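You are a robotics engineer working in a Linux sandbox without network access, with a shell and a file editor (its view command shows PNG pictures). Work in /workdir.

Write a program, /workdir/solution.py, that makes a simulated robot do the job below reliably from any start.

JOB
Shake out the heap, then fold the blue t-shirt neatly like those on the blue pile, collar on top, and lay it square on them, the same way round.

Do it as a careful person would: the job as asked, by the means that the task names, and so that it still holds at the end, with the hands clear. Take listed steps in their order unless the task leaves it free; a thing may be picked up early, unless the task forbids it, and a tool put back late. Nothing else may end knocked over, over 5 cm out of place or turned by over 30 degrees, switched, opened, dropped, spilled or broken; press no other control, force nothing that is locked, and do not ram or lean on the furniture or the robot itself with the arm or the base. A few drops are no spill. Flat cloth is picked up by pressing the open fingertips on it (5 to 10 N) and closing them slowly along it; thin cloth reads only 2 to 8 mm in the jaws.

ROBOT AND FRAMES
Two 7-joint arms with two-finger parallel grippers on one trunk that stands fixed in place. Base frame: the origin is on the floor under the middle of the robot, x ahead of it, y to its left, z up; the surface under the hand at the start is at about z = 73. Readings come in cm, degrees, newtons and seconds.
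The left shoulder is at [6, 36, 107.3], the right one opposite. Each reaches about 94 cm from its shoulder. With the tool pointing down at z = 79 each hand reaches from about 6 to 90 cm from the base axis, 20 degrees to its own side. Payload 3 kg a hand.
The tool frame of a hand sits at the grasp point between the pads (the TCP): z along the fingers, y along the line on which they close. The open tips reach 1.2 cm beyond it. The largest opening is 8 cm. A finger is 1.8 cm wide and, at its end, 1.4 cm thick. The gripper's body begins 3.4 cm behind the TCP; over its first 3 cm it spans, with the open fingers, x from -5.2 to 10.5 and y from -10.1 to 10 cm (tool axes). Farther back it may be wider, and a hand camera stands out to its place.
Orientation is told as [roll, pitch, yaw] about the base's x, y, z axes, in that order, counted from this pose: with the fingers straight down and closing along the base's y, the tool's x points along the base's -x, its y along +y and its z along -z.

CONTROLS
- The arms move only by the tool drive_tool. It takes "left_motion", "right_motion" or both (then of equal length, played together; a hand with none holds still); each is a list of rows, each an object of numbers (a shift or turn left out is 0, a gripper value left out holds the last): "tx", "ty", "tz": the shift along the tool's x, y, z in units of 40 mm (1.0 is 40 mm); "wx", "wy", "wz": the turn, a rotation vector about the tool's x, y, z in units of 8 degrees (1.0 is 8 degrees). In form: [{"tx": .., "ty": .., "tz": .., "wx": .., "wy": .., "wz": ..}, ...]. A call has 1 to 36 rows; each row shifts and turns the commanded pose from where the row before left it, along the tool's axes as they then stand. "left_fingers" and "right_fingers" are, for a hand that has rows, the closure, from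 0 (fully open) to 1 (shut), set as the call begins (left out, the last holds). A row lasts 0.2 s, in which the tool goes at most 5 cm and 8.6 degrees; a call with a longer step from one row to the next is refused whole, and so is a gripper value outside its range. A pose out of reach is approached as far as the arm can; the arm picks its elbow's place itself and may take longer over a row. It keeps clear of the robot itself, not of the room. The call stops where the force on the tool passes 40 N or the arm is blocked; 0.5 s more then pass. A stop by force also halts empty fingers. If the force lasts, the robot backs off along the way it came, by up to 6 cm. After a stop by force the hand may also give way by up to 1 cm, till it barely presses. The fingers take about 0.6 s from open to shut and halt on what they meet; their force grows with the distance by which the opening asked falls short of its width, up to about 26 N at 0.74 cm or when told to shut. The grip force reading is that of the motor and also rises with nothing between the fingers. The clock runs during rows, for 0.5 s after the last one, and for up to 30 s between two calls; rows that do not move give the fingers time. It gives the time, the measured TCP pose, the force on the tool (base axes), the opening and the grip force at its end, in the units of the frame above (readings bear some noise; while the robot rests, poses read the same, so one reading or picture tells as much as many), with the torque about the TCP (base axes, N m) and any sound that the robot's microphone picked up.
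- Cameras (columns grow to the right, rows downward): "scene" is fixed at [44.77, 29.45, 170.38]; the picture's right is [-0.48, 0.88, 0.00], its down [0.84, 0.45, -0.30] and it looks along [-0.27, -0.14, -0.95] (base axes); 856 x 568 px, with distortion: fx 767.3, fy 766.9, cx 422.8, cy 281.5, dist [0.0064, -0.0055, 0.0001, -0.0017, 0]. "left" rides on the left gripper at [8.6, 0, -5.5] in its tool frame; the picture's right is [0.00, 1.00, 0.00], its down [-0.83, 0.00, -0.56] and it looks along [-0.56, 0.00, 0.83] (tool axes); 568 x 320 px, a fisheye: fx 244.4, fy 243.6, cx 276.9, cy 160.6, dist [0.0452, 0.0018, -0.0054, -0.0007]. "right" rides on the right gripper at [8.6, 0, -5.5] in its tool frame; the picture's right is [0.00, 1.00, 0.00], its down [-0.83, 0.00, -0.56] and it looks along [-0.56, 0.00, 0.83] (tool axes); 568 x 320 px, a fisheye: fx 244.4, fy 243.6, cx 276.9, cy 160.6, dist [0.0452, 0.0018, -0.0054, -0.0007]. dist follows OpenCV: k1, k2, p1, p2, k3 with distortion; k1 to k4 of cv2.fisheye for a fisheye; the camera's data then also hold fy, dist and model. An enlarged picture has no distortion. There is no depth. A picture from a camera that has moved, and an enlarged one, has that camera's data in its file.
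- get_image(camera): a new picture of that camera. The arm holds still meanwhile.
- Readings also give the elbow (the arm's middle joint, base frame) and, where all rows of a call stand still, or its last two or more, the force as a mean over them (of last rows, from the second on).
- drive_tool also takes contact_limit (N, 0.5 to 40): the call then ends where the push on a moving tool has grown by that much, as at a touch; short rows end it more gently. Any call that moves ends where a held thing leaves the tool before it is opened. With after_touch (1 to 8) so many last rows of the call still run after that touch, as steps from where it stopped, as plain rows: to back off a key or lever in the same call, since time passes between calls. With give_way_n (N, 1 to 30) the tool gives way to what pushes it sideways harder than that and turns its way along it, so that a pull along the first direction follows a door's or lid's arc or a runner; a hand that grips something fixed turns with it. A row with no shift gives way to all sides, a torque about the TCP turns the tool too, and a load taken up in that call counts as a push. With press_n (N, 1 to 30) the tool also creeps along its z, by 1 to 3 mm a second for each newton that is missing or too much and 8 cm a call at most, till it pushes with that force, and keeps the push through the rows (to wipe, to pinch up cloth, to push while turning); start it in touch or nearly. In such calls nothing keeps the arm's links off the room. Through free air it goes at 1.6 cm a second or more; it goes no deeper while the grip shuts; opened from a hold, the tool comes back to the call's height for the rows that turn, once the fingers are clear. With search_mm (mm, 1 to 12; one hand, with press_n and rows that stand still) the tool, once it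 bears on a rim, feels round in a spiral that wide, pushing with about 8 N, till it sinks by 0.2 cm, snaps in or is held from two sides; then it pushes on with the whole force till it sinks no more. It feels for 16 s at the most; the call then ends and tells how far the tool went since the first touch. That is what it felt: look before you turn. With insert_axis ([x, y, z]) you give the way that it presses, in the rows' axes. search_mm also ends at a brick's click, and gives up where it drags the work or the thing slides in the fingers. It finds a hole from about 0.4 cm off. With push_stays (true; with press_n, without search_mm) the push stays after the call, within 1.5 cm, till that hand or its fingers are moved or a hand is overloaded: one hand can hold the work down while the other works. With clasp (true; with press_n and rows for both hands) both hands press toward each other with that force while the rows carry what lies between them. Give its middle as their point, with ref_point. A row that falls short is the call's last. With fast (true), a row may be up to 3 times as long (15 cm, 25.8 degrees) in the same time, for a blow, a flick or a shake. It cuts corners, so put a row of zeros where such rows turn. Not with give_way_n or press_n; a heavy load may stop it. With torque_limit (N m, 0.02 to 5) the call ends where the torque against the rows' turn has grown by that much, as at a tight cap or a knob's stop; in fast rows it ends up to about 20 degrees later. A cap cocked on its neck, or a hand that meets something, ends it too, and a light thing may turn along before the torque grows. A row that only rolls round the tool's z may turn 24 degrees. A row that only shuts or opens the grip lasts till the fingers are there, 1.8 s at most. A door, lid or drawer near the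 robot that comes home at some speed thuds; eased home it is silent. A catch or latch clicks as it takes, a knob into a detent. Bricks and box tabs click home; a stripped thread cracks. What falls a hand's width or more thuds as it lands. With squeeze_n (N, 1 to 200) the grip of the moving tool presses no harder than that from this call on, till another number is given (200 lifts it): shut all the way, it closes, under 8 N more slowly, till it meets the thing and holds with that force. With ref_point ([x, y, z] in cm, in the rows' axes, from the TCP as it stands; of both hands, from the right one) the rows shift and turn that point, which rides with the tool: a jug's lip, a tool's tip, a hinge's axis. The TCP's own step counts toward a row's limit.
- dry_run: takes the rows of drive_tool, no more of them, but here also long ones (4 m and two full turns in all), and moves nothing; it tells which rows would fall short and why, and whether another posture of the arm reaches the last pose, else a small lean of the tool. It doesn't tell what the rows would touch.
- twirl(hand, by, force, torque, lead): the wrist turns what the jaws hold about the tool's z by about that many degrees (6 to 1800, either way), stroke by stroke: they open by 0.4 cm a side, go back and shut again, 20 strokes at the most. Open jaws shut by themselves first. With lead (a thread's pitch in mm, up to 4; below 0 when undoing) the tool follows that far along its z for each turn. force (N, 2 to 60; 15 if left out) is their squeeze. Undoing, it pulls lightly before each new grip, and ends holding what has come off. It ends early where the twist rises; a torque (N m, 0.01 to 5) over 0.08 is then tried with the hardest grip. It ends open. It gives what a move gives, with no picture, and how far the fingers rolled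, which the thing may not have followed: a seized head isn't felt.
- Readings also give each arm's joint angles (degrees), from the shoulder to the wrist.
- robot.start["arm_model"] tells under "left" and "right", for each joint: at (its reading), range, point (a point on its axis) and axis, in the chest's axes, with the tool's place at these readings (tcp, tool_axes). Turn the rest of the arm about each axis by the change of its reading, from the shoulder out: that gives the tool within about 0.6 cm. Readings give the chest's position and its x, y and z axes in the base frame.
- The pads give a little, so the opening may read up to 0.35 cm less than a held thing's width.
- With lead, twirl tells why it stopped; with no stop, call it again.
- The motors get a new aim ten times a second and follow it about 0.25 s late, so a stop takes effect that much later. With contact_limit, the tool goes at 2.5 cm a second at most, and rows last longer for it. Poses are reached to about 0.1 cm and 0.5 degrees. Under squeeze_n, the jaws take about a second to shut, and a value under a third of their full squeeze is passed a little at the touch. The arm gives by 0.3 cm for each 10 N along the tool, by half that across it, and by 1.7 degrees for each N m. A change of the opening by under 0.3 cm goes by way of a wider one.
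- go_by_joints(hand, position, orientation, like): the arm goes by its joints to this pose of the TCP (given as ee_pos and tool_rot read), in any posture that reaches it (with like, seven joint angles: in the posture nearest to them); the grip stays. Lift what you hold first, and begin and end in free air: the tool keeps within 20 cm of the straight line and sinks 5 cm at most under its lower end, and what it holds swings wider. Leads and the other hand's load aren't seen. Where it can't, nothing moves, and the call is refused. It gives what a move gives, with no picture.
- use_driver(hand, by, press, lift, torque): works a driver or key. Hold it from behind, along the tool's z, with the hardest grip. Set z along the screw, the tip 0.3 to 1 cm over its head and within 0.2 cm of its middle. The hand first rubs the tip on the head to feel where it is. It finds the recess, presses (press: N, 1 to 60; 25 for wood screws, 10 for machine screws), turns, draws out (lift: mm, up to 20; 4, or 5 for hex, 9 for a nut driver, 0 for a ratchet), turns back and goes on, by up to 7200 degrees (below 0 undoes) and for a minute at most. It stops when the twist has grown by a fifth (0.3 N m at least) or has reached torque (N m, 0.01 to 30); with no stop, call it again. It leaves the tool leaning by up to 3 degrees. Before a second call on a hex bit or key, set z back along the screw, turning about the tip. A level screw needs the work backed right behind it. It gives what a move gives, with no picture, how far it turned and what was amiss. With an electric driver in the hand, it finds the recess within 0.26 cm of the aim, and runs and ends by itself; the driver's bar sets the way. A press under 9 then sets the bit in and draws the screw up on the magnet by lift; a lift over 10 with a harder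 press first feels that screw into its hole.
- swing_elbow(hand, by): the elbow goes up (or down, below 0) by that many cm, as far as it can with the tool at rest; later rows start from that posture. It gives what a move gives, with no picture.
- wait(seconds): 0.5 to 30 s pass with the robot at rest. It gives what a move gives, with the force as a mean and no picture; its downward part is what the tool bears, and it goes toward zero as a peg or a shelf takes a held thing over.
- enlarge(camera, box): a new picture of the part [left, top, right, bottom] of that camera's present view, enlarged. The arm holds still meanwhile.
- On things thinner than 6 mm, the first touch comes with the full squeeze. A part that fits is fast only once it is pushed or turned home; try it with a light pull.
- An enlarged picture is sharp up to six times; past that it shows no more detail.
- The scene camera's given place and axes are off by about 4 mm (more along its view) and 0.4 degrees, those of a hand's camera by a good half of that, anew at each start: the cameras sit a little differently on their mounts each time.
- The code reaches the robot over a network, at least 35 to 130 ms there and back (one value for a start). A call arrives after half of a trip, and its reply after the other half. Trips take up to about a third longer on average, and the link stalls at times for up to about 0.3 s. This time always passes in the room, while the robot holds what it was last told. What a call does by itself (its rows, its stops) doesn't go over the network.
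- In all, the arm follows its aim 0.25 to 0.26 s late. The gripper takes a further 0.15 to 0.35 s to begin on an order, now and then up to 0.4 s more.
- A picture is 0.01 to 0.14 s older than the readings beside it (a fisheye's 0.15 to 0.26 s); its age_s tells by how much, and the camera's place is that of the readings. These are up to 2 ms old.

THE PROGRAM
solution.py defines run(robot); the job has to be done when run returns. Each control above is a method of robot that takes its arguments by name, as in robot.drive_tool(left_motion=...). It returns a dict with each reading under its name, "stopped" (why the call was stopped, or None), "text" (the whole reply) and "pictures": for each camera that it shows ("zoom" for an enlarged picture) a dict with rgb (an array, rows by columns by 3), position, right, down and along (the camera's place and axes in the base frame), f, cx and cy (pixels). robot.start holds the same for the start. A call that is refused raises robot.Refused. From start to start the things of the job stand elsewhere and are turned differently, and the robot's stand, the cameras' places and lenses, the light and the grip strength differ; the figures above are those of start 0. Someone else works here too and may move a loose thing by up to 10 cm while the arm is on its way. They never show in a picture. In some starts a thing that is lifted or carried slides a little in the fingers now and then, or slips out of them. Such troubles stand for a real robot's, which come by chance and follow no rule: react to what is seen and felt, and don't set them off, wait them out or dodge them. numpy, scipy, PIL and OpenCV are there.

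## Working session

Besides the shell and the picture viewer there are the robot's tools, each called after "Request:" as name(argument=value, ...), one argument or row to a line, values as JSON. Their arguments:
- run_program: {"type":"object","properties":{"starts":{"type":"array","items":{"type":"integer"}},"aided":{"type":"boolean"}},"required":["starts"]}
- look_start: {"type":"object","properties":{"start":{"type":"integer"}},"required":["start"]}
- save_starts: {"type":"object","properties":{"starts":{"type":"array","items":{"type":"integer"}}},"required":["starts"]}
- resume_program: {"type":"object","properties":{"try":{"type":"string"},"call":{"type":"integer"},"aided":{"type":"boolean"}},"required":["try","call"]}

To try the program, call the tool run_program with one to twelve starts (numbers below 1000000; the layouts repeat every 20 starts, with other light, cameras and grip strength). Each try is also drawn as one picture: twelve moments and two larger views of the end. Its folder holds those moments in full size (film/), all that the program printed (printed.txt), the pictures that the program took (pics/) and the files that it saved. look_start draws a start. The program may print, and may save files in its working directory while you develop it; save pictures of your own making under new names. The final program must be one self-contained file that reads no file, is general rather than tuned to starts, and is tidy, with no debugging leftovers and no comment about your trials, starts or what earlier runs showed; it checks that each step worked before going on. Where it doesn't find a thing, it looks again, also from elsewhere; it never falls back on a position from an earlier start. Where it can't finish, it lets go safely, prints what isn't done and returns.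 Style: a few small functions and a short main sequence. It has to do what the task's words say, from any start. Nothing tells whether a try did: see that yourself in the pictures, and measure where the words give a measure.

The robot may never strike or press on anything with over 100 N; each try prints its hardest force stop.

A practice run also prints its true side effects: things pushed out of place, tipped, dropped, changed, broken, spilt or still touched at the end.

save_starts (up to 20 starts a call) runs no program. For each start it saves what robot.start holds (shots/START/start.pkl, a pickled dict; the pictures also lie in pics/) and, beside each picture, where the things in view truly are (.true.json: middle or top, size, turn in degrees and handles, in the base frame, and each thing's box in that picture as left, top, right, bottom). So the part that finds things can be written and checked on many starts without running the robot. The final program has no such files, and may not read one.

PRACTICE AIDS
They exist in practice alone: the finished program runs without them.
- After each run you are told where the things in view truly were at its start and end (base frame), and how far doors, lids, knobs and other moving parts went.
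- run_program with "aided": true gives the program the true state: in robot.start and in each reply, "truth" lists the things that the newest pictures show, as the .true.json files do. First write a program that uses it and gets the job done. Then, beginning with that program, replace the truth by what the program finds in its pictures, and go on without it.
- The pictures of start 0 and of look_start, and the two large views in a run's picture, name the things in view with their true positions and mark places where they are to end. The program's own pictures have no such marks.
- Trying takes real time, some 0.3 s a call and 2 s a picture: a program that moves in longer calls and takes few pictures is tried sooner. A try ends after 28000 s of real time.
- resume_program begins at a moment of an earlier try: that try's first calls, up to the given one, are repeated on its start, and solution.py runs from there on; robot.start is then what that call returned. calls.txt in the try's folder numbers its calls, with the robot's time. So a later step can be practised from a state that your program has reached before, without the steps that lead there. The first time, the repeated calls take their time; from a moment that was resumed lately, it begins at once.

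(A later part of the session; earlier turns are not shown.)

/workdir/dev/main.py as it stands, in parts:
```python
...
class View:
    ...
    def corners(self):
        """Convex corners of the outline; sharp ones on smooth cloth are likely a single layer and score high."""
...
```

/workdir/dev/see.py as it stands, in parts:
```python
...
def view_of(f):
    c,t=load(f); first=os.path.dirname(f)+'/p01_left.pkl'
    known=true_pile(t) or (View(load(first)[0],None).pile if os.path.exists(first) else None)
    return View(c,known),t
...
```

View /workdir/dev/t.png

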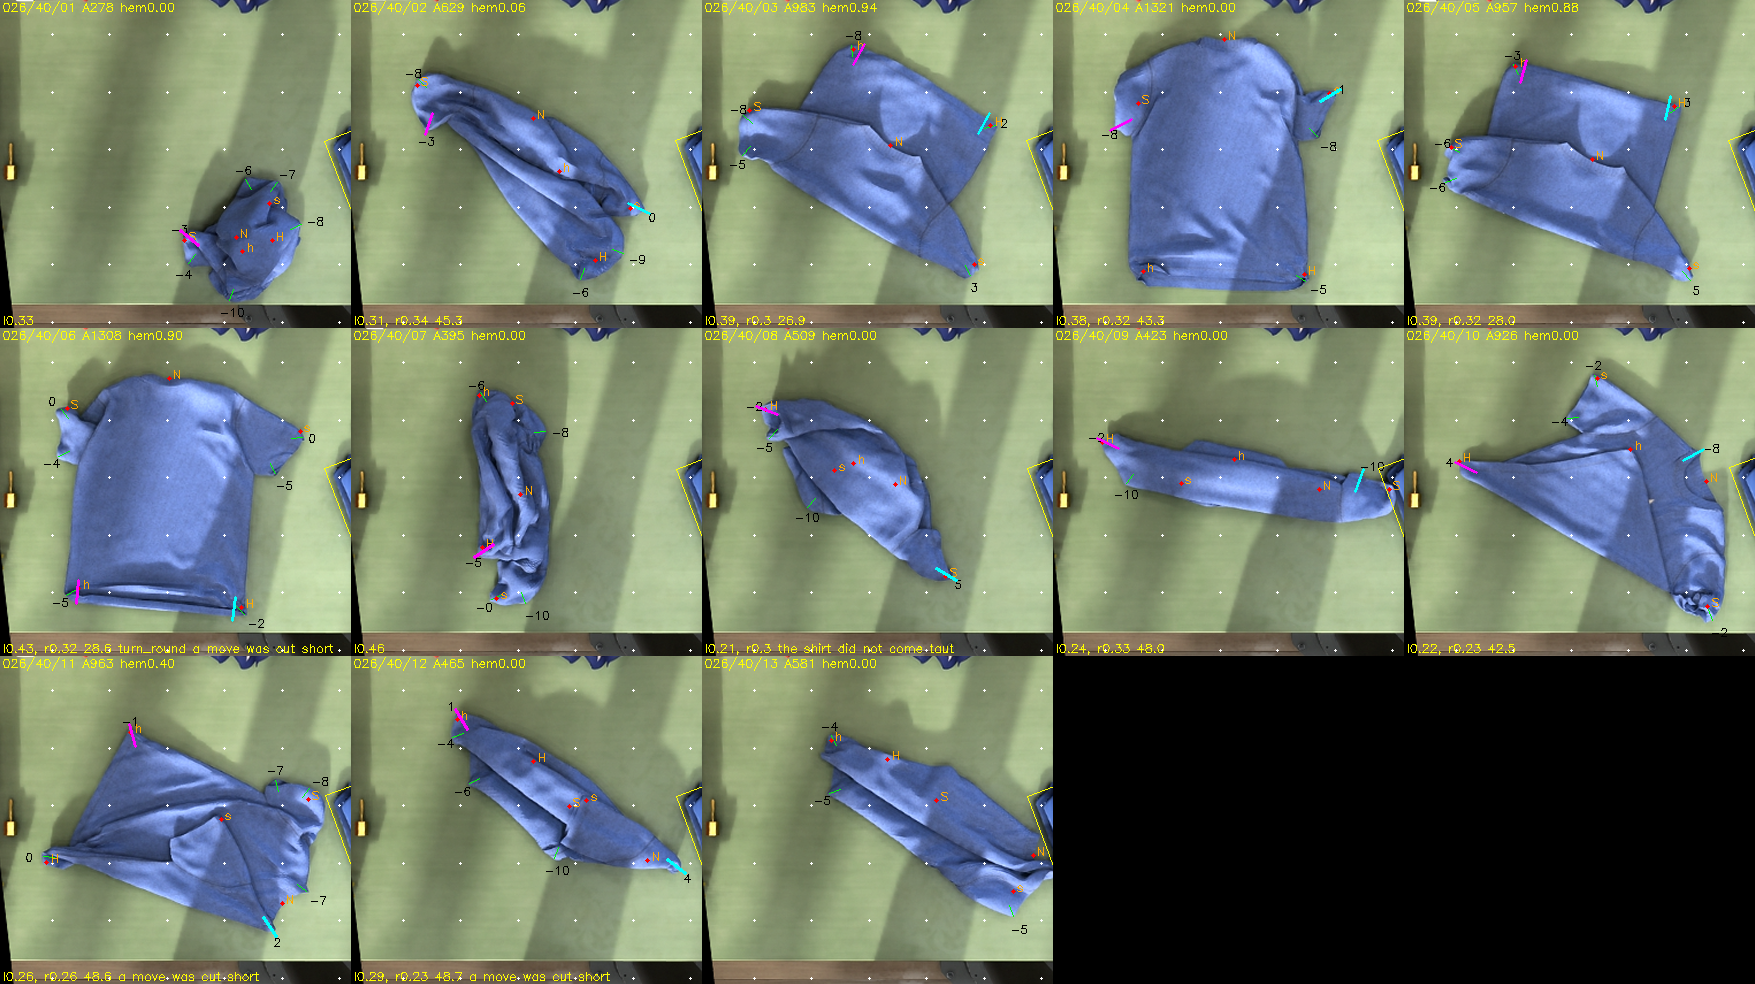

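```bash
cd /workdir; grep -n -B3 -A1 "SETBACK in \(turn_round\|tuck\|stack\|spread\|lift_by\) a move" runs/026_start*/log.txt | grep -v "SETBACK\|put_down\|^--" | grep -i "stop\|reach" | cut -c1-420; python dev/see.py 7 0.85 runs/026_start4[34]/p*.pkl
```

```text
runs/026_start40/log.txt-105-#96 [turn_round<spread] 1111r 193.3s |l [58.4,40.0,105.5] [0,0,1] F[-1.5,2.2,-0.7] w0.42 |r [30.0,40.3,105.2] [6,-2,0] F[2.2,0.0,-2.9] w0.32 stopped in row 16 (left hand): the arm was blocked (arm near the other arm); the commanded pose is now the measured one
runs/026_start40/log.txt-193-#174 [spread] 1839r 338.4s |l [89.1,37.2,119.0] [23,-15,-57] F[-1.3,-1.6,0.5] w0.26 |r [62.1,-2.5,119.0] [0,0,144] F[1.5,1.8,0.0] w0.21 stopped in row 11 (left hand): the force on the tool passed its limit at 40 N (the readings are from after the stop); the commanded pose is now the measured one
runs/026_start40/log.txt-214-#192 [spread] 1980r 372.1s |l [88.5,37.3,119.1] [23,-13,-62] F[-2.3,-2.7,-1.4] w0.24 |r [61.7,-2.6,119.1] [0,0,144] F[0.9,1.4,-0.7] w0.22 stopped in row 12 (left hand): the force on the tool passed its limit at 40 N (the readings are from after the stop); the commanded pose is now the measured one
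runs/026_start41/log.txt-177-#149 [spread] 1587r 271.2s |l [89.6,34.5,118.7] [24,-20,-48] F[-7.4,-4.6,4.6] w0.27 |r [60.4,-3.4,118.3] [0,0,161] F[-3.5,-3.0,-4.1] w0.19 stopped in row 2 (left hand): the force on the tool passed its limit at 40 N (the readings are from after the stop); the commanded pose is now the measured one
runs/026_start43/log.txt-163-#147 [turn_round<spread] 1591r 289.9s |l [57.6,40.1,106.1] [0,0,0] F[-0.3,1.9,-1.9] w0.29 |r [30.3,39.8,106.0] [7,-2,0] F[2.1,0.5,-4.1] w0.27 stopped in row 16 (left hand): the arm was blocked (arm near the other arm); the commanded pose is now the measured one
runs/026_start44/log.txt-47-#42 [turn_round<spread] 536r 88.3s |l [56.7,40.1,101.4] [0,0,-179] F[-2.4,0.1,0.4] w0.22 |r [31.5,40.0,104.6] [8,-2,0] F[1.3,0.2,-0.1] w0.33 right hand out of reach, approached as far as the arm can: row 15 (row 15: the arm would meet the other arm; short by 3.3 cm and 2.0 degrees)
runs/026_start44/log.txt-117-#104 [turn_round<spread] 1273r 211.5s |l [57.8,40.3,104.3] [0,0,-179] F[-0.6,2.0,-1.7] w0.34 |r [30.1,39.8,104.2] [6,-2,0] F[2.0,0.7,-3.9] w0.32 stopped in row 16 (left hand): the arm was blocked (arm near the other arm); the commanded pose is now the measured one
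runs/026_start45/log.txt-129-#114 [turn_round<spread] 1356r 230.4s |l [58.2,40.2,102.0] [0,0,-180] F[-0.9,-0.4,0.3] w0.36 |r [29.8,39.8,102.5] [5,-1,0] F[1.1,0.1,-0.2] w0.31 left hand out of reach, approached as far as the arm can: row 15 (row 15: the arm would meet the other arm; short by 0.5 cm and 0.0 degrees) right hand out of reach, approached as far as the arm can: row 15 (row 15: the arm would meet the other a
runs/026_start46/log.txt-78-#71 [lift_by<spread] 897r 149.1s |l [56.2,34.9,106.9] [0,0,-155] F[-0.9,0.2,-0.4] w0.21 |r [36.7,28.2,105.4] [0,0,19] F[-0.4,-0.1,0.2] w0.27 right hand out of reach, approached as far as the arm can: row 10 (row 10: the arm would meet the other arm; short by 1.9 cm and 6.0 degrees)
runs/026_start46/log.txt-165-#148 [spread] 1737r 292.3s |l [88.6,37.8,117.3] [22,-13,-59] F[-24.9,-6.2,6.1] w0.28 |r [62.7,-1.9,117.4] [0,0,156] F[2.5,1.4,0.9] w0.29 stopped in row 2 (left hand): the force on the tool passed its limit at 46 N (the readings are from after the stop); the commanded pose is now the measured one
runs/026_start48/log.txt-80-#70 [turn_round<spread] 783r 134.5s |l [55.7,46.1,120.0] [0,0,49] F[0.2,-0.1,0.7] w0.23 |r [42.3,28.8,120.3] [1,-7,51] F[-0.1,0.5,-0.8] w0.27 left hand out of reach, approached as far as the arm can: row 5 (row 5: the arm would meet the other arm; short by 0.5 cm and 3.0 degrees) right hand out of reach, approached as far as the arm can: row 5 (row 5: the arm would meet the other arm; shor
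runs/026_start48/log.txt-184-#163 [spread] 1823r 322.2s |l [87.7,37.5,119.1] [24,-4,-79] F[-8.1,-1.9,-0.9] w0.28 |r [60.2,-2.2,119.3] [0,0,120] F[2.5,1.6,0.3] w0.24 stopped in row 12 (left hand): the force on the tool passed its limit at 42 N (the readings are from after the stop); the commanded pose is now the measured one
runs/026_start49/log.txt-29-#26 [spread] 359r 50.2s |l [88.2,37.2,119.0] [24,-10,-66] F[-1.3,-1.7,0.3] w0.25 |r [61.0,-2.3,118.9] [0,0,116] F[1.6,1.5,-0.3] w0.25 stopped in row 12 (left hand): the force on the tool passed its limit at 40 N (the readings are from after the stop); the commanded pose is now the measured one
runs/026_start50/log.txt-147-#125 [spread] 1325r 232.2s |l [87.6,38.6,119.1] [23,7,-104] F[-1.7,-1.7,0.1] w0.36 |r [62.6,-1.4,119.0] [0,0,156] F[0.8,1.6,0.0] w0.22 stopped in row 11 (left hand): the force on the tool passed its limit at 40 N (the readings are from after the stop); the commanded pose is now the measured one
runs/026_start51/log.txt-112-#98 [lift_by<spread] 1003r 185.6s |l [55.3,31.8,105.1] [0,0,-166] F[-0.6,0.1,-0.9] w0.25 |r [34.2,29.1,103.5] [0,0,-173] F[0.7,-0.4,-0.3] w0.33 right hand out of reach, approached as far as the arm can: row 10 (row 10: the arm would meet the other arm; short by 2.3 cm and 7.0 degrees)
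```

View /workdir/dev/t.png

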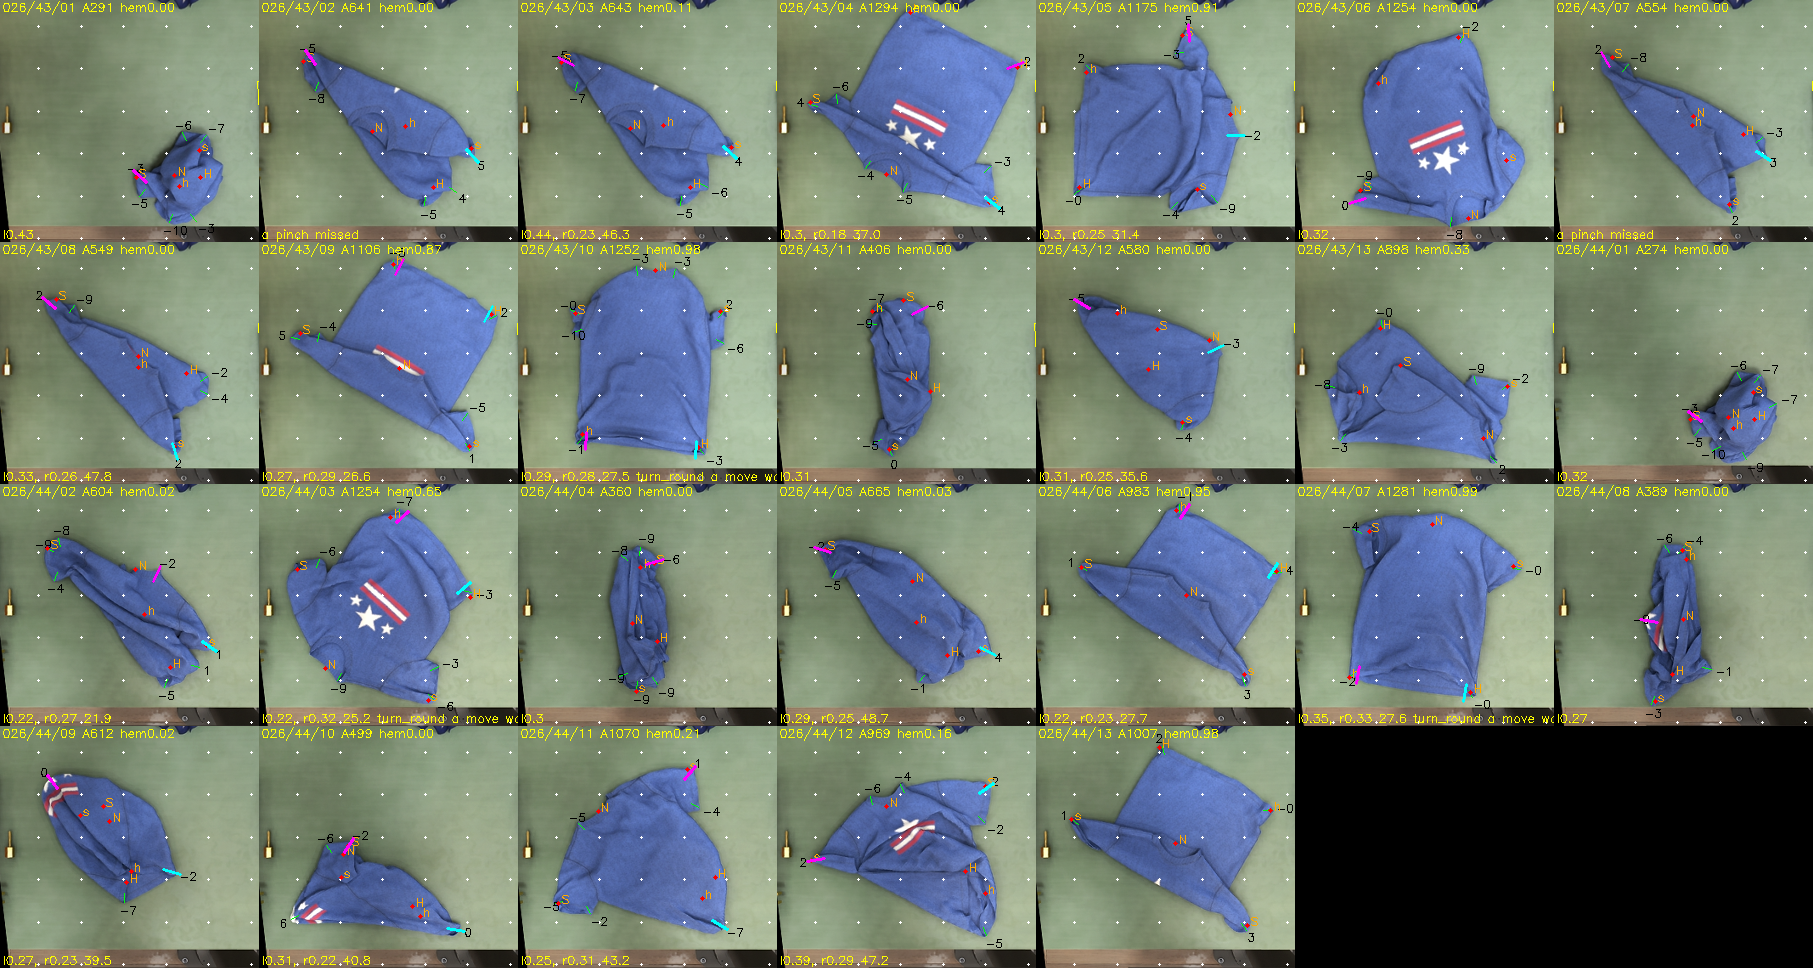

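```bash
cd /workdir; python dev/see.py 7 0.85 runs/026_start4[57]/p*.pkl; cp dev/t.png dev/t2.png;  python dev/see.py 7 0.85 runs/026_start5[01]/p*.pkl
```

```text
/workdir/dev/main.py:306: RuntimeWarning: Mean of empty slice.
  return layer[tuple(cells.astype(int).T)].mean()
numpy/_core/_methods.py:144: RuntimeWarning: invalid value encountered in scalar divide
  ret = ret.dtype.type(ret / rcount)
```

View /workdir/dev/t2.png

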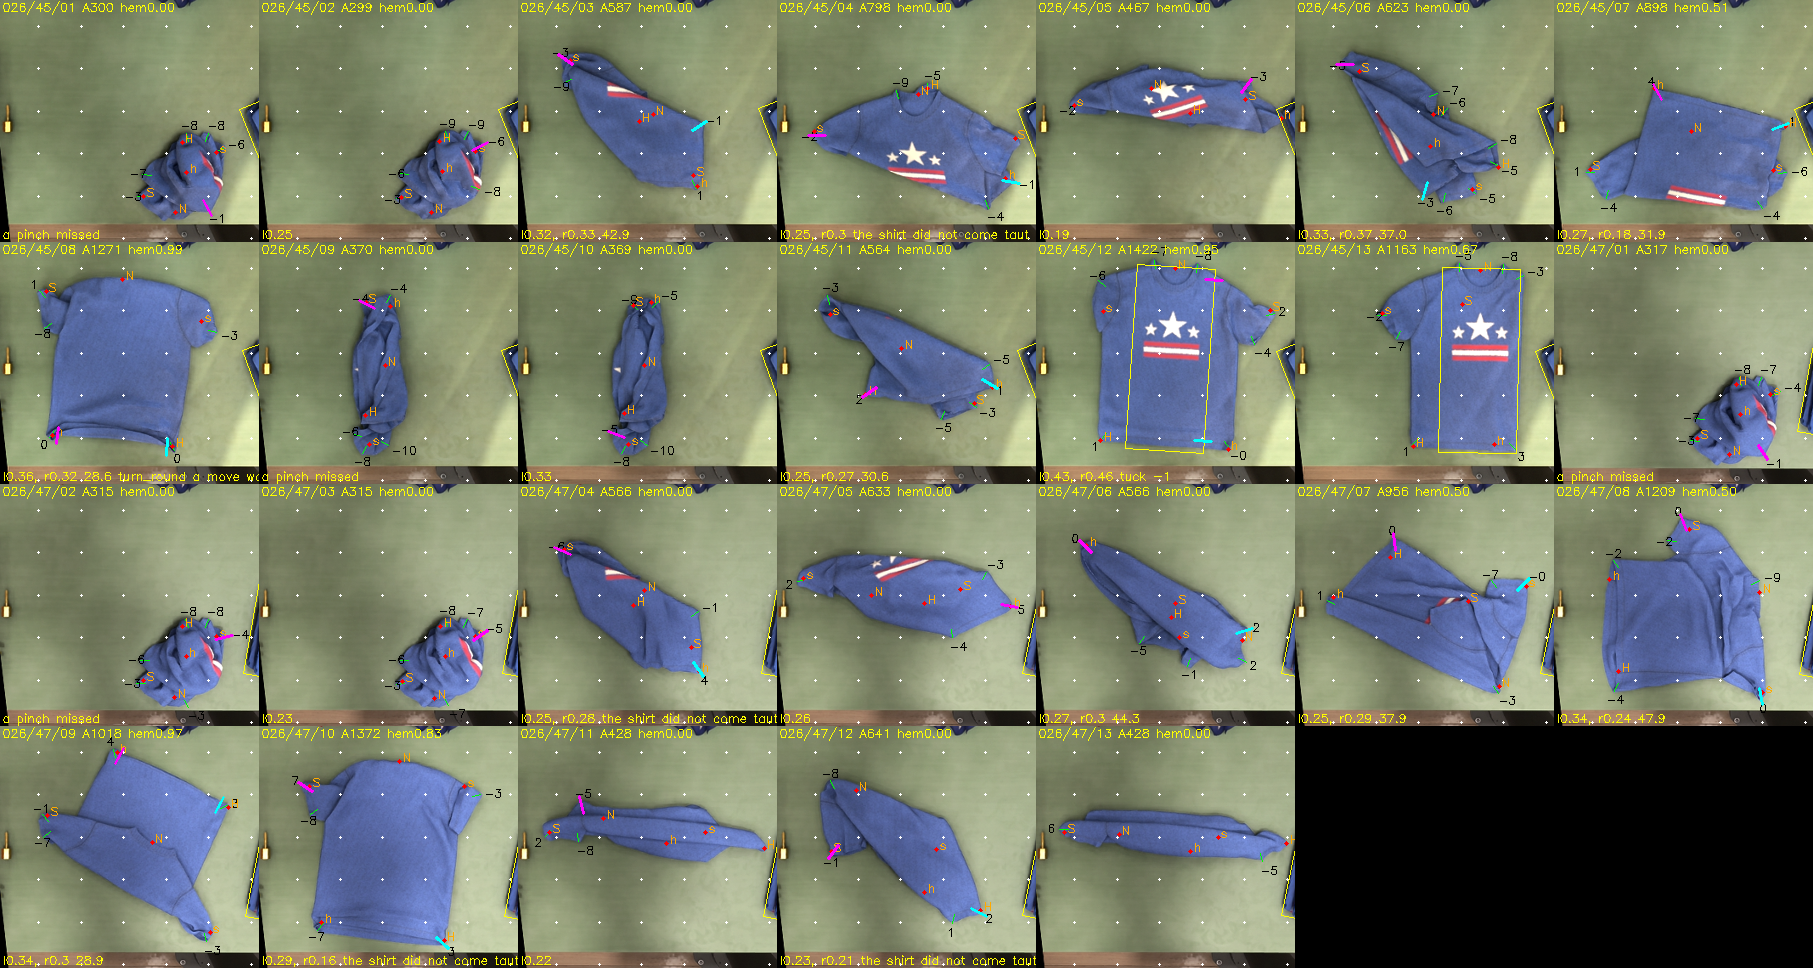

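View /workdir/dev/t.png

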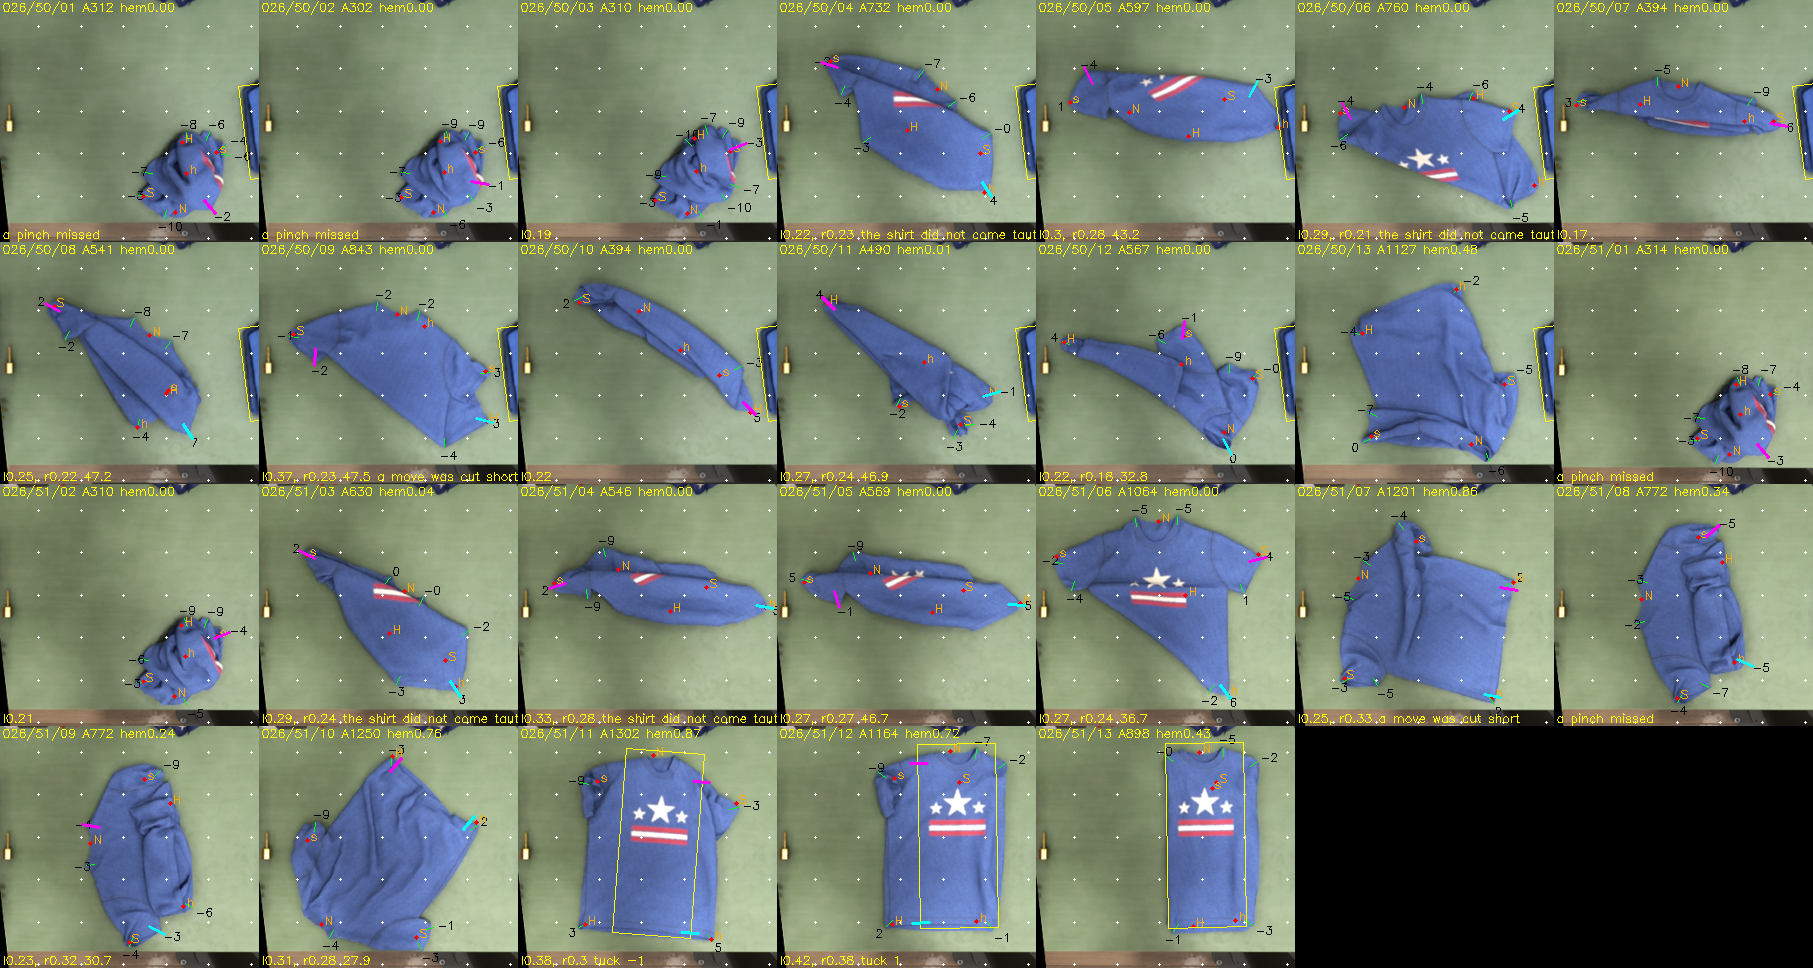

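```bash
cd /workdir; python dev/see.py 7 0.85 runs/026_start41/p*.pkl runs/026_start42/p0[1-3]*.pkl runs/026_start46/p0*.pkl  runs/026_start46/p1[012]*.pkl 2>/dev/null; cp dev/t.png dev/t2.png;  python dev/see.py 7 0.85 runs/026_start4[89]/p*.pkl 2>/dev/null; grep -h -B4 "SETBACK in pinch" runs/026_start4[1235]/log.txt | grep -v "^--\|SETBACK" | cut -c1-200 | head -48
```

```text
>> pinch {'l': [31.9, 17.7, -98.2]}
#6 [pinch<shake_out] 14r 10.2s |l [31.9,17.7,74.8] [0,0,-98] F[-0.3,0.4,-0.1] w3.99
#7 [pinch<shake_out] 23r 11.4s |l [31.9,17.6,74.6] [0,0,-98] F[-0.3,0.8,3.1] w3.99
#8 [pinch<shake_out] 70r 12.9s |l [32.0,17.6,74.6] [0,0,-98] F[0.3,-0.6,2.6] w0.09
>> pinch {'l': [59.2, 58.4, -27.4], 'r': [25.4, 26.5, 68.7]}
#28 [pinch<lift_by] 334r 53.0s |l [58.6,58.2,74.7] [0,0,-27] F[0.4,-0.1,-0.4] w4.0 |r [25.2,26.3,74.8] [0,0,69] F[2.0,0.5,0.2] w4.0
#29 [pinch<lift_by] 347r 54.1s |l [58.7,58.2,74.5] [0,0,-27] F[-0.5,0.4,2.7] w4.0 |r [25.2,26.3,74.5] [0,0,69] F[0.1,0.0,1.6] w4.0
#30 [pinch<lift_by] 369r 56.3s |l [58.7,58.2,74.5] [0,0,-27] F[0.6,-0.2,4.2] w0.27 |r [25.2,26.3,74.5] [0,0,68] F[1.3,0.7,3.0] w0.0
>> pinch {'l': [47.3, 33.1, -131.8], 'r': [25.2, 26.9, 63.5]}
#39 [pinch<lift_by] 433r 72.2s |l [47.2,33.0,75.0] [0,0,-132] F[0.5,0.6,6.3] w3.95 |r [25.2,27.2,74.6] [0,0,63] F[-0.2,0.5,0.5] w3.98
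#40 [pinch<lift_by] 448r 73.4s |l [47.2,32.9,75.1] [0,0,-132] F[0.5,0.3,4.7] w3.95 |r [25.2,27.2,74.5] [0,0,63] F[1.0,-0.2,3.8] w3.98
#41 [pinch<lift_by] 467r 75.1s |l [47.2,32.9,75.1] [0,0,-132] F[-1.1,0.4,2.9] w0.28 |r [25.3,27.2,74.5] [0,0,63] F[0.9,0.2,4.7] w0.01
>> pinch {'l': [61.1, 56.6, -18.3], 'r': [48.2, 18.9, 41.4]}
#76 [pinch<lift_by] 821r 142.3s |l [61.0,56.2,74.8] [0,0,-18] F[0.3,0.5,0.7] w4.01 |r [48.2,18.9,74.7] [0,0,41] F[-1.0,0.1,0.3] w4.02
#77 [pinch<lift_by] 830r 143.4s |l [61.0,56.1,74.6] [0,0,-18] F[-1.1,0.1,4.3] w4.01 |r [48.2,18.9,74.4] [0,0,41] F[-0.2,0.8,3.8] w4.02
#78 [pinch<lift_by] 849r 145.2s |l [61.0,56.1,74.6] [0,0,-18] F[0.5,-0.3,3.2] w0.23 |r [48.2,18.9,74.5] [0,0,41] F[-0.3,1.3,3.8] w0.09
>> pinch {'l': [61.8, 56.0, -54.1], 'r': [39.0, 19.9, 37.6]}
#113 [pinch<lift_by] 1202r 206.3s |l [61.5,56.0,74.8] [0,0,-54] F[-0.6,0.5,1.9] w3.96 |r [38.9,20.0,74.8] [0,0,38] F[0.2,0.3,1.0] w4.0
#114 [pinch<lift_by] 1212r 207.5s |l [61.5,56.0,74.7] [0,0,-54] F[-0.2,-0.3,2.8] w3.96 |r [38.9,20.0,74.7] [0,0,38] F[-1.2,0.0,3.0] w4.0
#115 [pinch<lift_by] 1233r 209.7s |l [61.5,55.9,74.8] [0,0,-54] F[-0.3,-0.8,3.3] w0.29 |r [38.9,20.0,74.6] [0,0,38] F[0.4,0.3,4.0] w0.0
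>> pinch {'l': [37.3, 44.3, 44.2], 'r': [32.6, 19.4, 157.1]}
#19 [pinch<lift_by] 211r 34.7s |l [37.4,44.2,75.1] [0,0,44] F[-1.0,-0.2,0.4] w4.0 |r [32.5,19.0,74.8] [0,0,157] F[0.5,0.0,-0.2] w4.0
#20 [pinch<lift_by] 222r 35.9s |l [37.4,44.2,74.9] [0,0,44] F[0.3,0.1,1.2] w4.0 |r [32.5,19.1,74.5] [0,0,157] F[-0.4,-1.1,4.1] w3.96
#21 [pinch<lift_by] 243r 37.8s |l [37.4,44.1,74.8] [0,0,44] F[1.3,-0.1,3.6] w0.0 |r [32.5,19.1,74.5] [0,0,158] F[0.4,0.8,3.4] w0.23
>> pinch {'l': [37.1, 44.5, 44.4], 'r': [32.4, 18.9, 161.1]}
#30 [pinch<lift_by] 298r 52.9s |l [37.0,44.8,74.9] [0,0,44] F[-0.2,0.4,0.3] w4.0 |r [32.3,19.0,75.3] [0,0,161] F[0.3,-0.4,0.0] w4.03
#31 [pinch<lift_by] 310r 54.1s |l [37.0,44.8,74.8] [0,0,44] F[-0.2,-1.4,1.2] w3.98 |r [32.3,19.1,74.8] [0,0,161] F[0.5,1.4,-0.3] w4.03
#32 [pinch<lift_by] 338r 56.8s |l [37.0,44.8,74.5] [0,0,44] F[-1.2,0.4,3.7] w0.02 |r [32.3,19.1,74.5] [0,0,161] F[0.6,-1.2,4.3] w0.03
>> pinch {'l': [37.4, 44.2, 43.5], 'r': [32.9, 20.0, 168.2]}
#41 [pinch<lift_by] 390r 72.9s |l [37.2,44.0,74.9] [0,0,43] F[0.6,-0.2,3.8] w3.99 |r [32.9,20.2,74.7] [0,0,168] F[-0.4,-0.6,0.0] w4.0
#42 [pinch<lift_by] 400r 74.1s |l [37.2,44.1,74.8] [0,0,43] F[0.2,-0.3,4.7] w3.99 |r [33.0,20.2,74.5] [0,0,168] F[0.4,-0.6,2.8] w3.99
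#43 [pinch<lift_by] 420r 75.9s |l [37.2,44.0,74.9] [0,0,44] F[0.9,-1.5,3.3] w0.0 |r [33.0,20.2,74.5] [0,0,168] F[0.5,1.4,4.3] w0.22
>> pinch {'l': [37.3, 44.5, 44.5], 'r': [33.0, 20.2, 170.5]}
#52 [pinch<lift_by] 468r 91.2s |l [37.3,44.3,75.0] [0,0,44] F[-0.2,-0.4,1.8] w4.0 |r [32.9,20.1,75.0] [0,0,171] F[0.6,0.5,1.4] w4.0
#53 [pinch<lift_by] 479r 92.4s |l [37.3,44.3,74.9] [0,0,44] F[-0.1,0.7,3.0] w4.0 |r [32.9,20.1,74.5] [0,0,170] F[-0.5,-0.7,1.4] w4.0
#54 [pinch<lift_by] 500r 94.5s |l [37.3,44.2,74.8] [0,0,44] F[0.7,-0.6,3.3] w0.0 |r [32.9,20.1,74.5] [0,0,171] F[1.2,0.1,2.1] w0.23
>> pinch {'l': [37.0, 44.6, 46.2], 'r': [32.6, 19.8, 163.7]}
#63 [pinch<lift_by] 545r 108.5s |l [37.0,44.4,74.9] [0,0,46] F[0.1,-0.4,3.8] w4.01 |r [32.5,19.8,74.6] [0,0,164] F[-0.1,-0.2,0.3] w4.01
#64 [pinch<lift_by] 561r 109.8s |l [37.0,44.4,74.9] [0,0,46] F[-0.5,-0.9,2.7] w4.01 |r [32.4,19.9,74.4] [0,0,164] F[-0.5,-1.4,3.7] w4.0
#65 [pinch<lift_by] 585r 111.6s |l [37.1,44.3,74.9] [0,0,46] F[0.4,-1.1,3.5] w0.0 |r [32.5,19.9,74.5] [0,0,164] F[1.0,1.7,2.6] w0.29
>> pinch {'l': [36.8, 44.9, 47.5], 'r': [32.5, 19.3, 164.2]}
#74 [pinch<lift_by] 636r 126.0s |l [36.8,44.8,74.9] [0,0,47] F[-0.5,0.8,0.3] w3.98 |r [32.4,19.3,75.0] [0,0,164] F[-0.6,-0.5,0.6] w3.97
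#75 [pinch<lift_by] 648r 127.1s |l [36.8,44.9,74.8] [0,0,47] F[-0.3,0.1,2.4] w3.98 |r [32.4,19.3,74.5] [0,0,164] F[-0.1,-0.2,0.8] w3.97
#76 [pinch<lift_by] 670r 129.1s |l [36.9,44.8,74.9] [0,0,47] F[0.7,-1.7,3.1] w0.0 |r [32.4,19.3,74.5] [0,0,164] F[0.5,1.1,2.5] w0.27
>> pinch {'l': [36.9, 44.9, 46.0], 'r': [32.6, 19.3, 160.4]}
#85 [pinch<lift_by] 716r 144.8s |l [36.9,45.0,75.0] [0,0,46] F[-0.5,1.0,1.5] w3.99 |r [32.9,19.3,74.8] [0,0,161] F[0.3,0.1,0.5] w3.99
#86 [pinch<lift_by] 725r 145.9s |l [36.9,45.0,74.9] [0,0,46] F[-0.1,0.2,1.3] w3.99 |r [32.8,19.3,74.5] [0,0,161] F[0.2,0.0,1.9] w3.99
#87 [pinch<lift_by] 742r 147.7s |l [36.9,44.9,74.9] [0,0,46] F[0.8,-1.7,3.2] w0.0 |r [32.9,19.3,74.5] [0,0,161] F[0.3,1.7,2.6] w0.31
```

View /workdir/dev/t2.png

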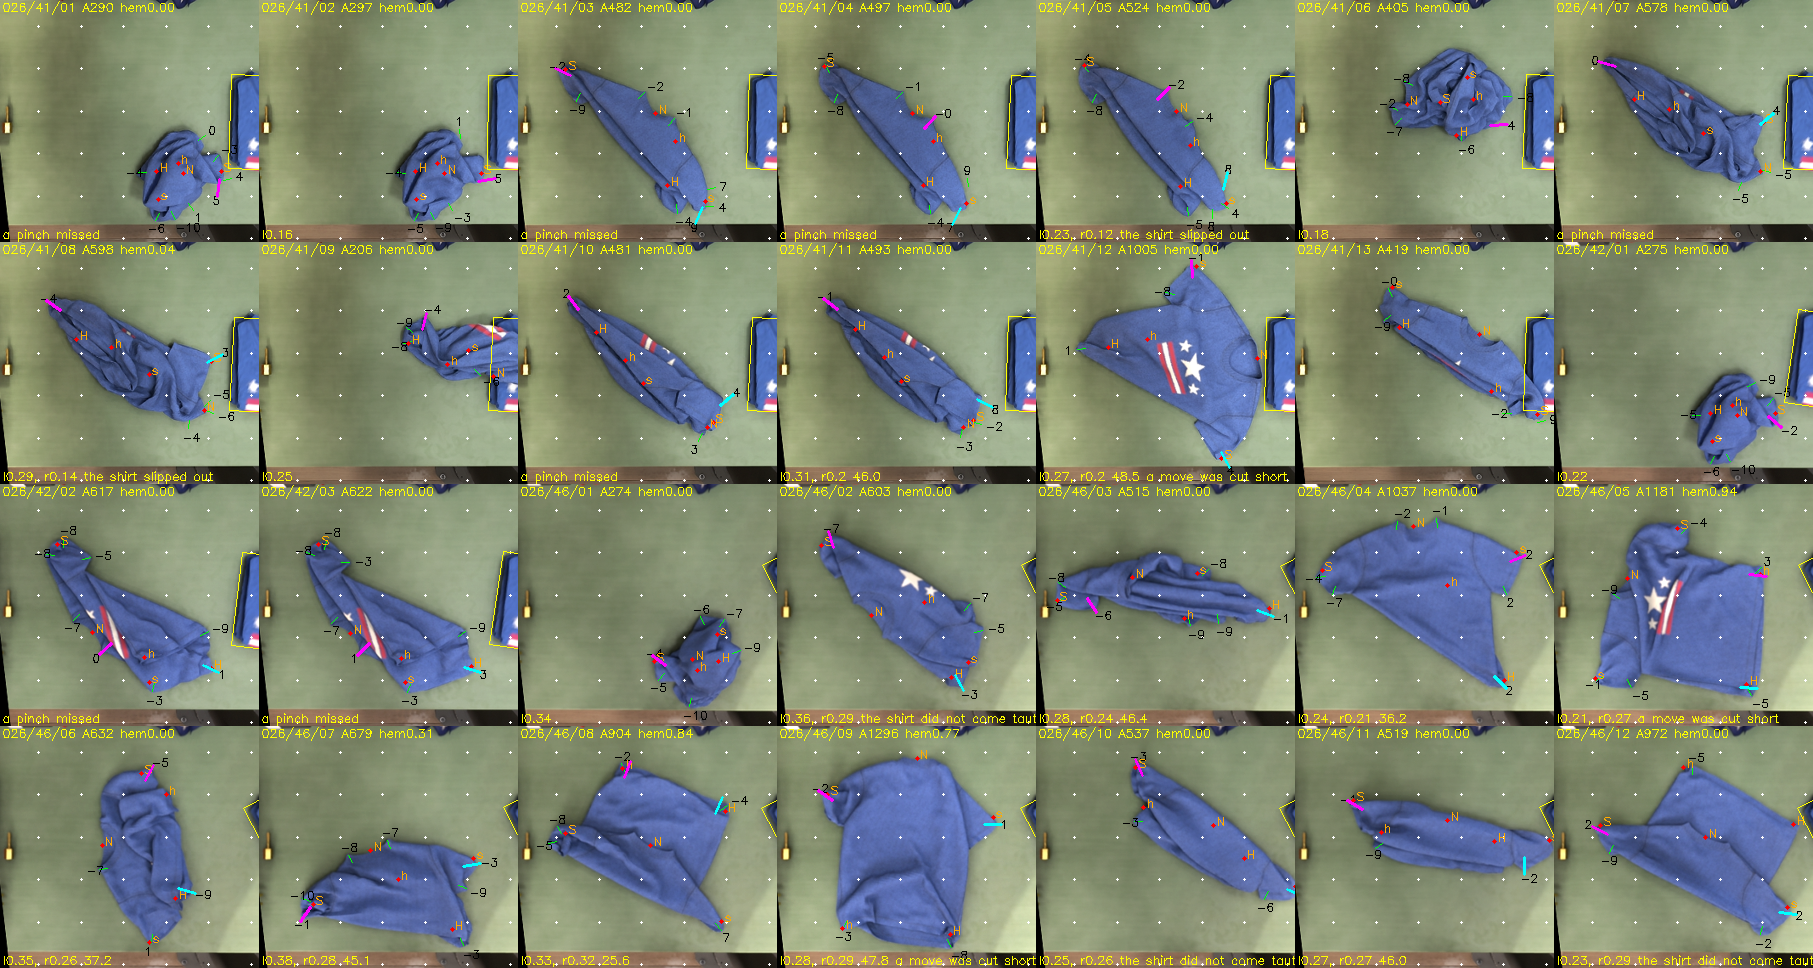

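View /workdir/dev/t.png

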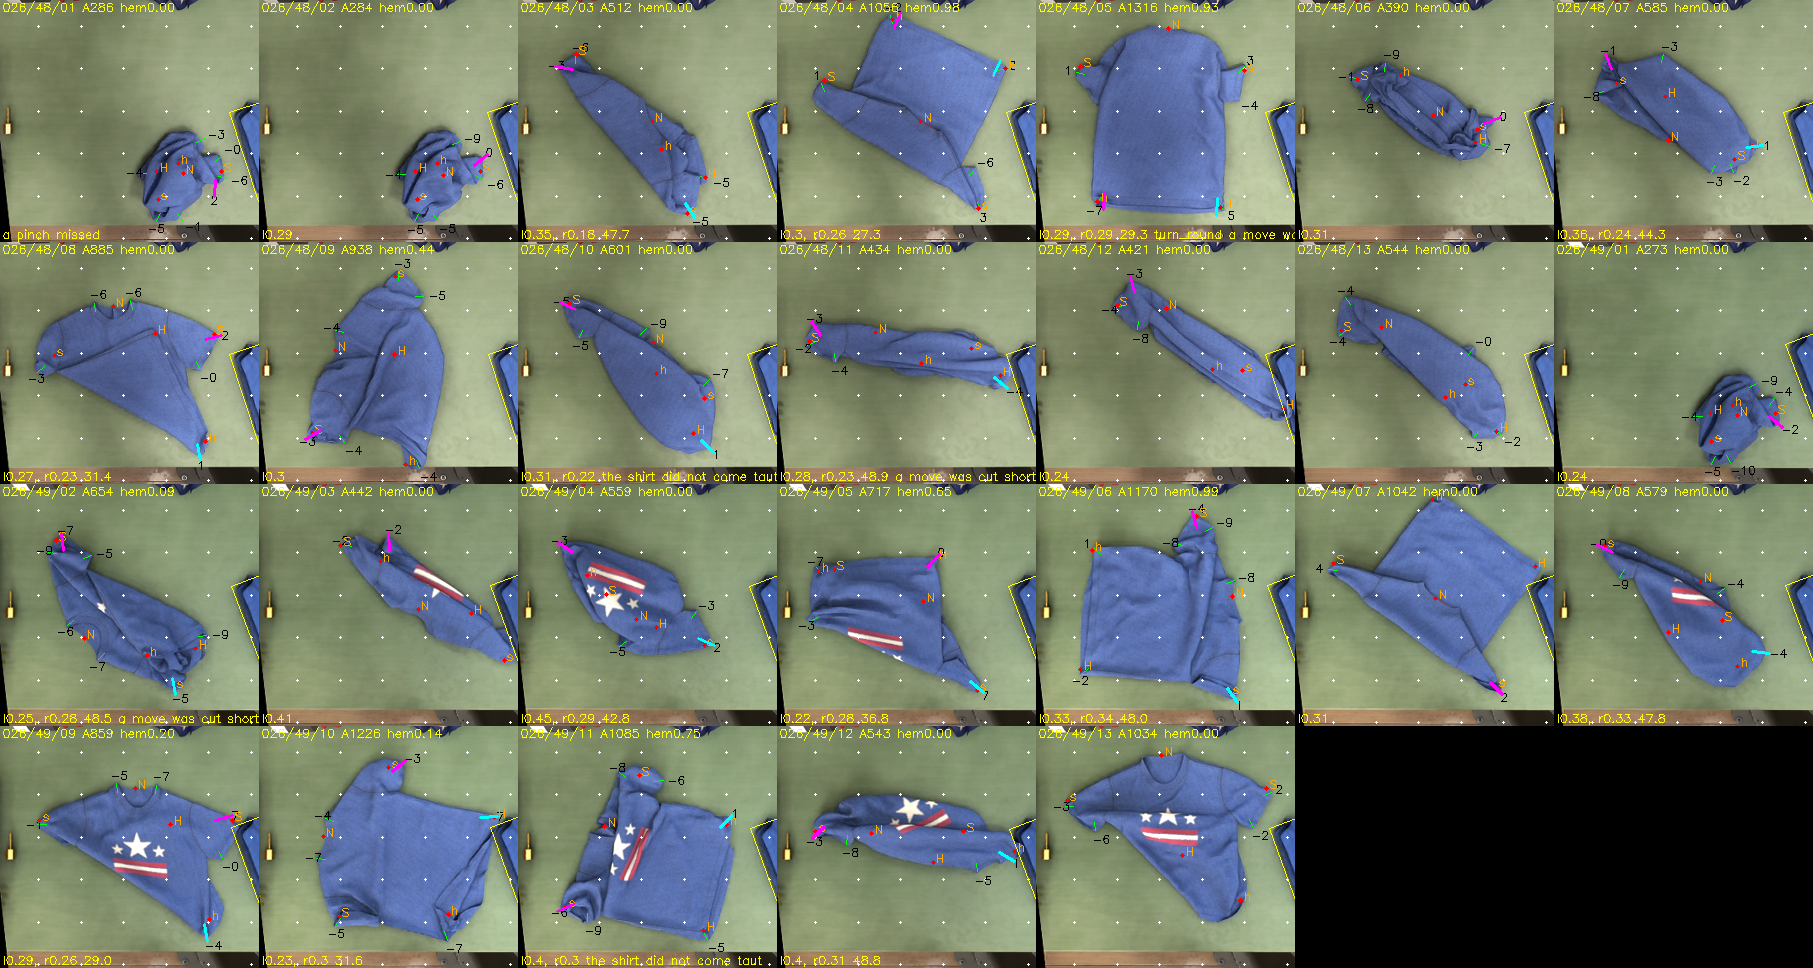

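```bash
cd /workdir; cat > /tmp/c.py <<'E'
import sys; sys.path.insert(0,'dev')
from see import *
ims=[]
for f in ['runs/026_start40/p04_left.pkl','runs/026_start45/p08_left.pkl','runs/026_start47/p10_left.pkl','runs/026_start51/p11_left.pkl','runs/026_start45/p12_left.pkl','runs/026_start51/p13_left.pkl']:
    v,t=view_of(f)
    im=v.colours.astype(float); im=np.clip(im*150/np.median(im[...,1]),0,255).astype(np.uint8)
    cs=cv2.findContours(v.shirt.astype(np.uint8), cv2.RETR_EXTERNAL, cv2.CHAIN_APPROX_NONE)[0]
    cv2.drawContours(im,cs,-1,(255,0,0),1)
    ims.append(cv2.resize(im[10:300,170:450][::-1,::-1],None,fx=2,fy=2,interpolation=cv2.INTER_CUBIC))
    print(f,[(np.round(c.tip,1).tolist(),round(c.score,2)) for c in v.corners()])
cv2.imwrite('dev/t.png',np.vstack([np.hstack(ims[:3]),np.hstack(ims[3:])])[:,:,::-1])
E
python /tmp/c.py
```

```text
runs/026_start40/p04_left.pkl [([27.1, 25.1], np.float64(-0.48)), ([52.3, 23.1], np.float64(-0.78)), ([59.8, 20.1], np.float64(0.08)), ([54.0, 58.1], np.float64(-0.79))]
runs/026_start45/p08_left.pkl [([27.1, 28.0], 0.0), ([54.8, 18.2], np.float64(-0.3)), ([64.6, 59.7], np.float64(0.06)), ([55.8, 58.6], np.float64(-0.84)), ([30.1, 57.5], 0.0)]
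runs/026_start47/p10_left.pkl [([24.5, 25.2], np.float64(0.32)), ([59.9, 16.9], np.float64(-0.29)), ([62.3, 58.8], np.float64(0.69)), ([55.2, 57.0], np.float64(-0.82)), ([28.1, 55.3], np.float64(-0.7))]
runs/026_start51/p11_left.pkl [([25.5, 23.2], np.float64(0.49)), ([56.9, 17.3], np.float64(-0.26)), ([62.9, 54.4], np.float64(-0.86)), ([28.8, 54.7], np.float64(0.31))]
runs/026_start45/p12_left.pkl [([27.5, 23.6], np.float64(-0.0)), ([52.1, 17.6], np.float64(-0.42)), ([59.4, 13.0], np.float64(0.19)), ([71.0, 31.1], np.float64(-0.78)), ([71.9, 41.1], np.float64(-0.66)), ([67.1, 54.3], np.float64(-0.58)), ([29.5, 53.8], np.float64(0.05))]
runs/026_start51/p13_left.pkl [([29.2, 18.1], np.float64(-0.26)), ([67.8, 17.0], np.float64(-0.15)), ([70.9, 25.1], np.float64(-0.48)), ([69.0, 38.3], np.float64(-0.02)), ([27.7, 36.7], np.float64(-0.14))]
```

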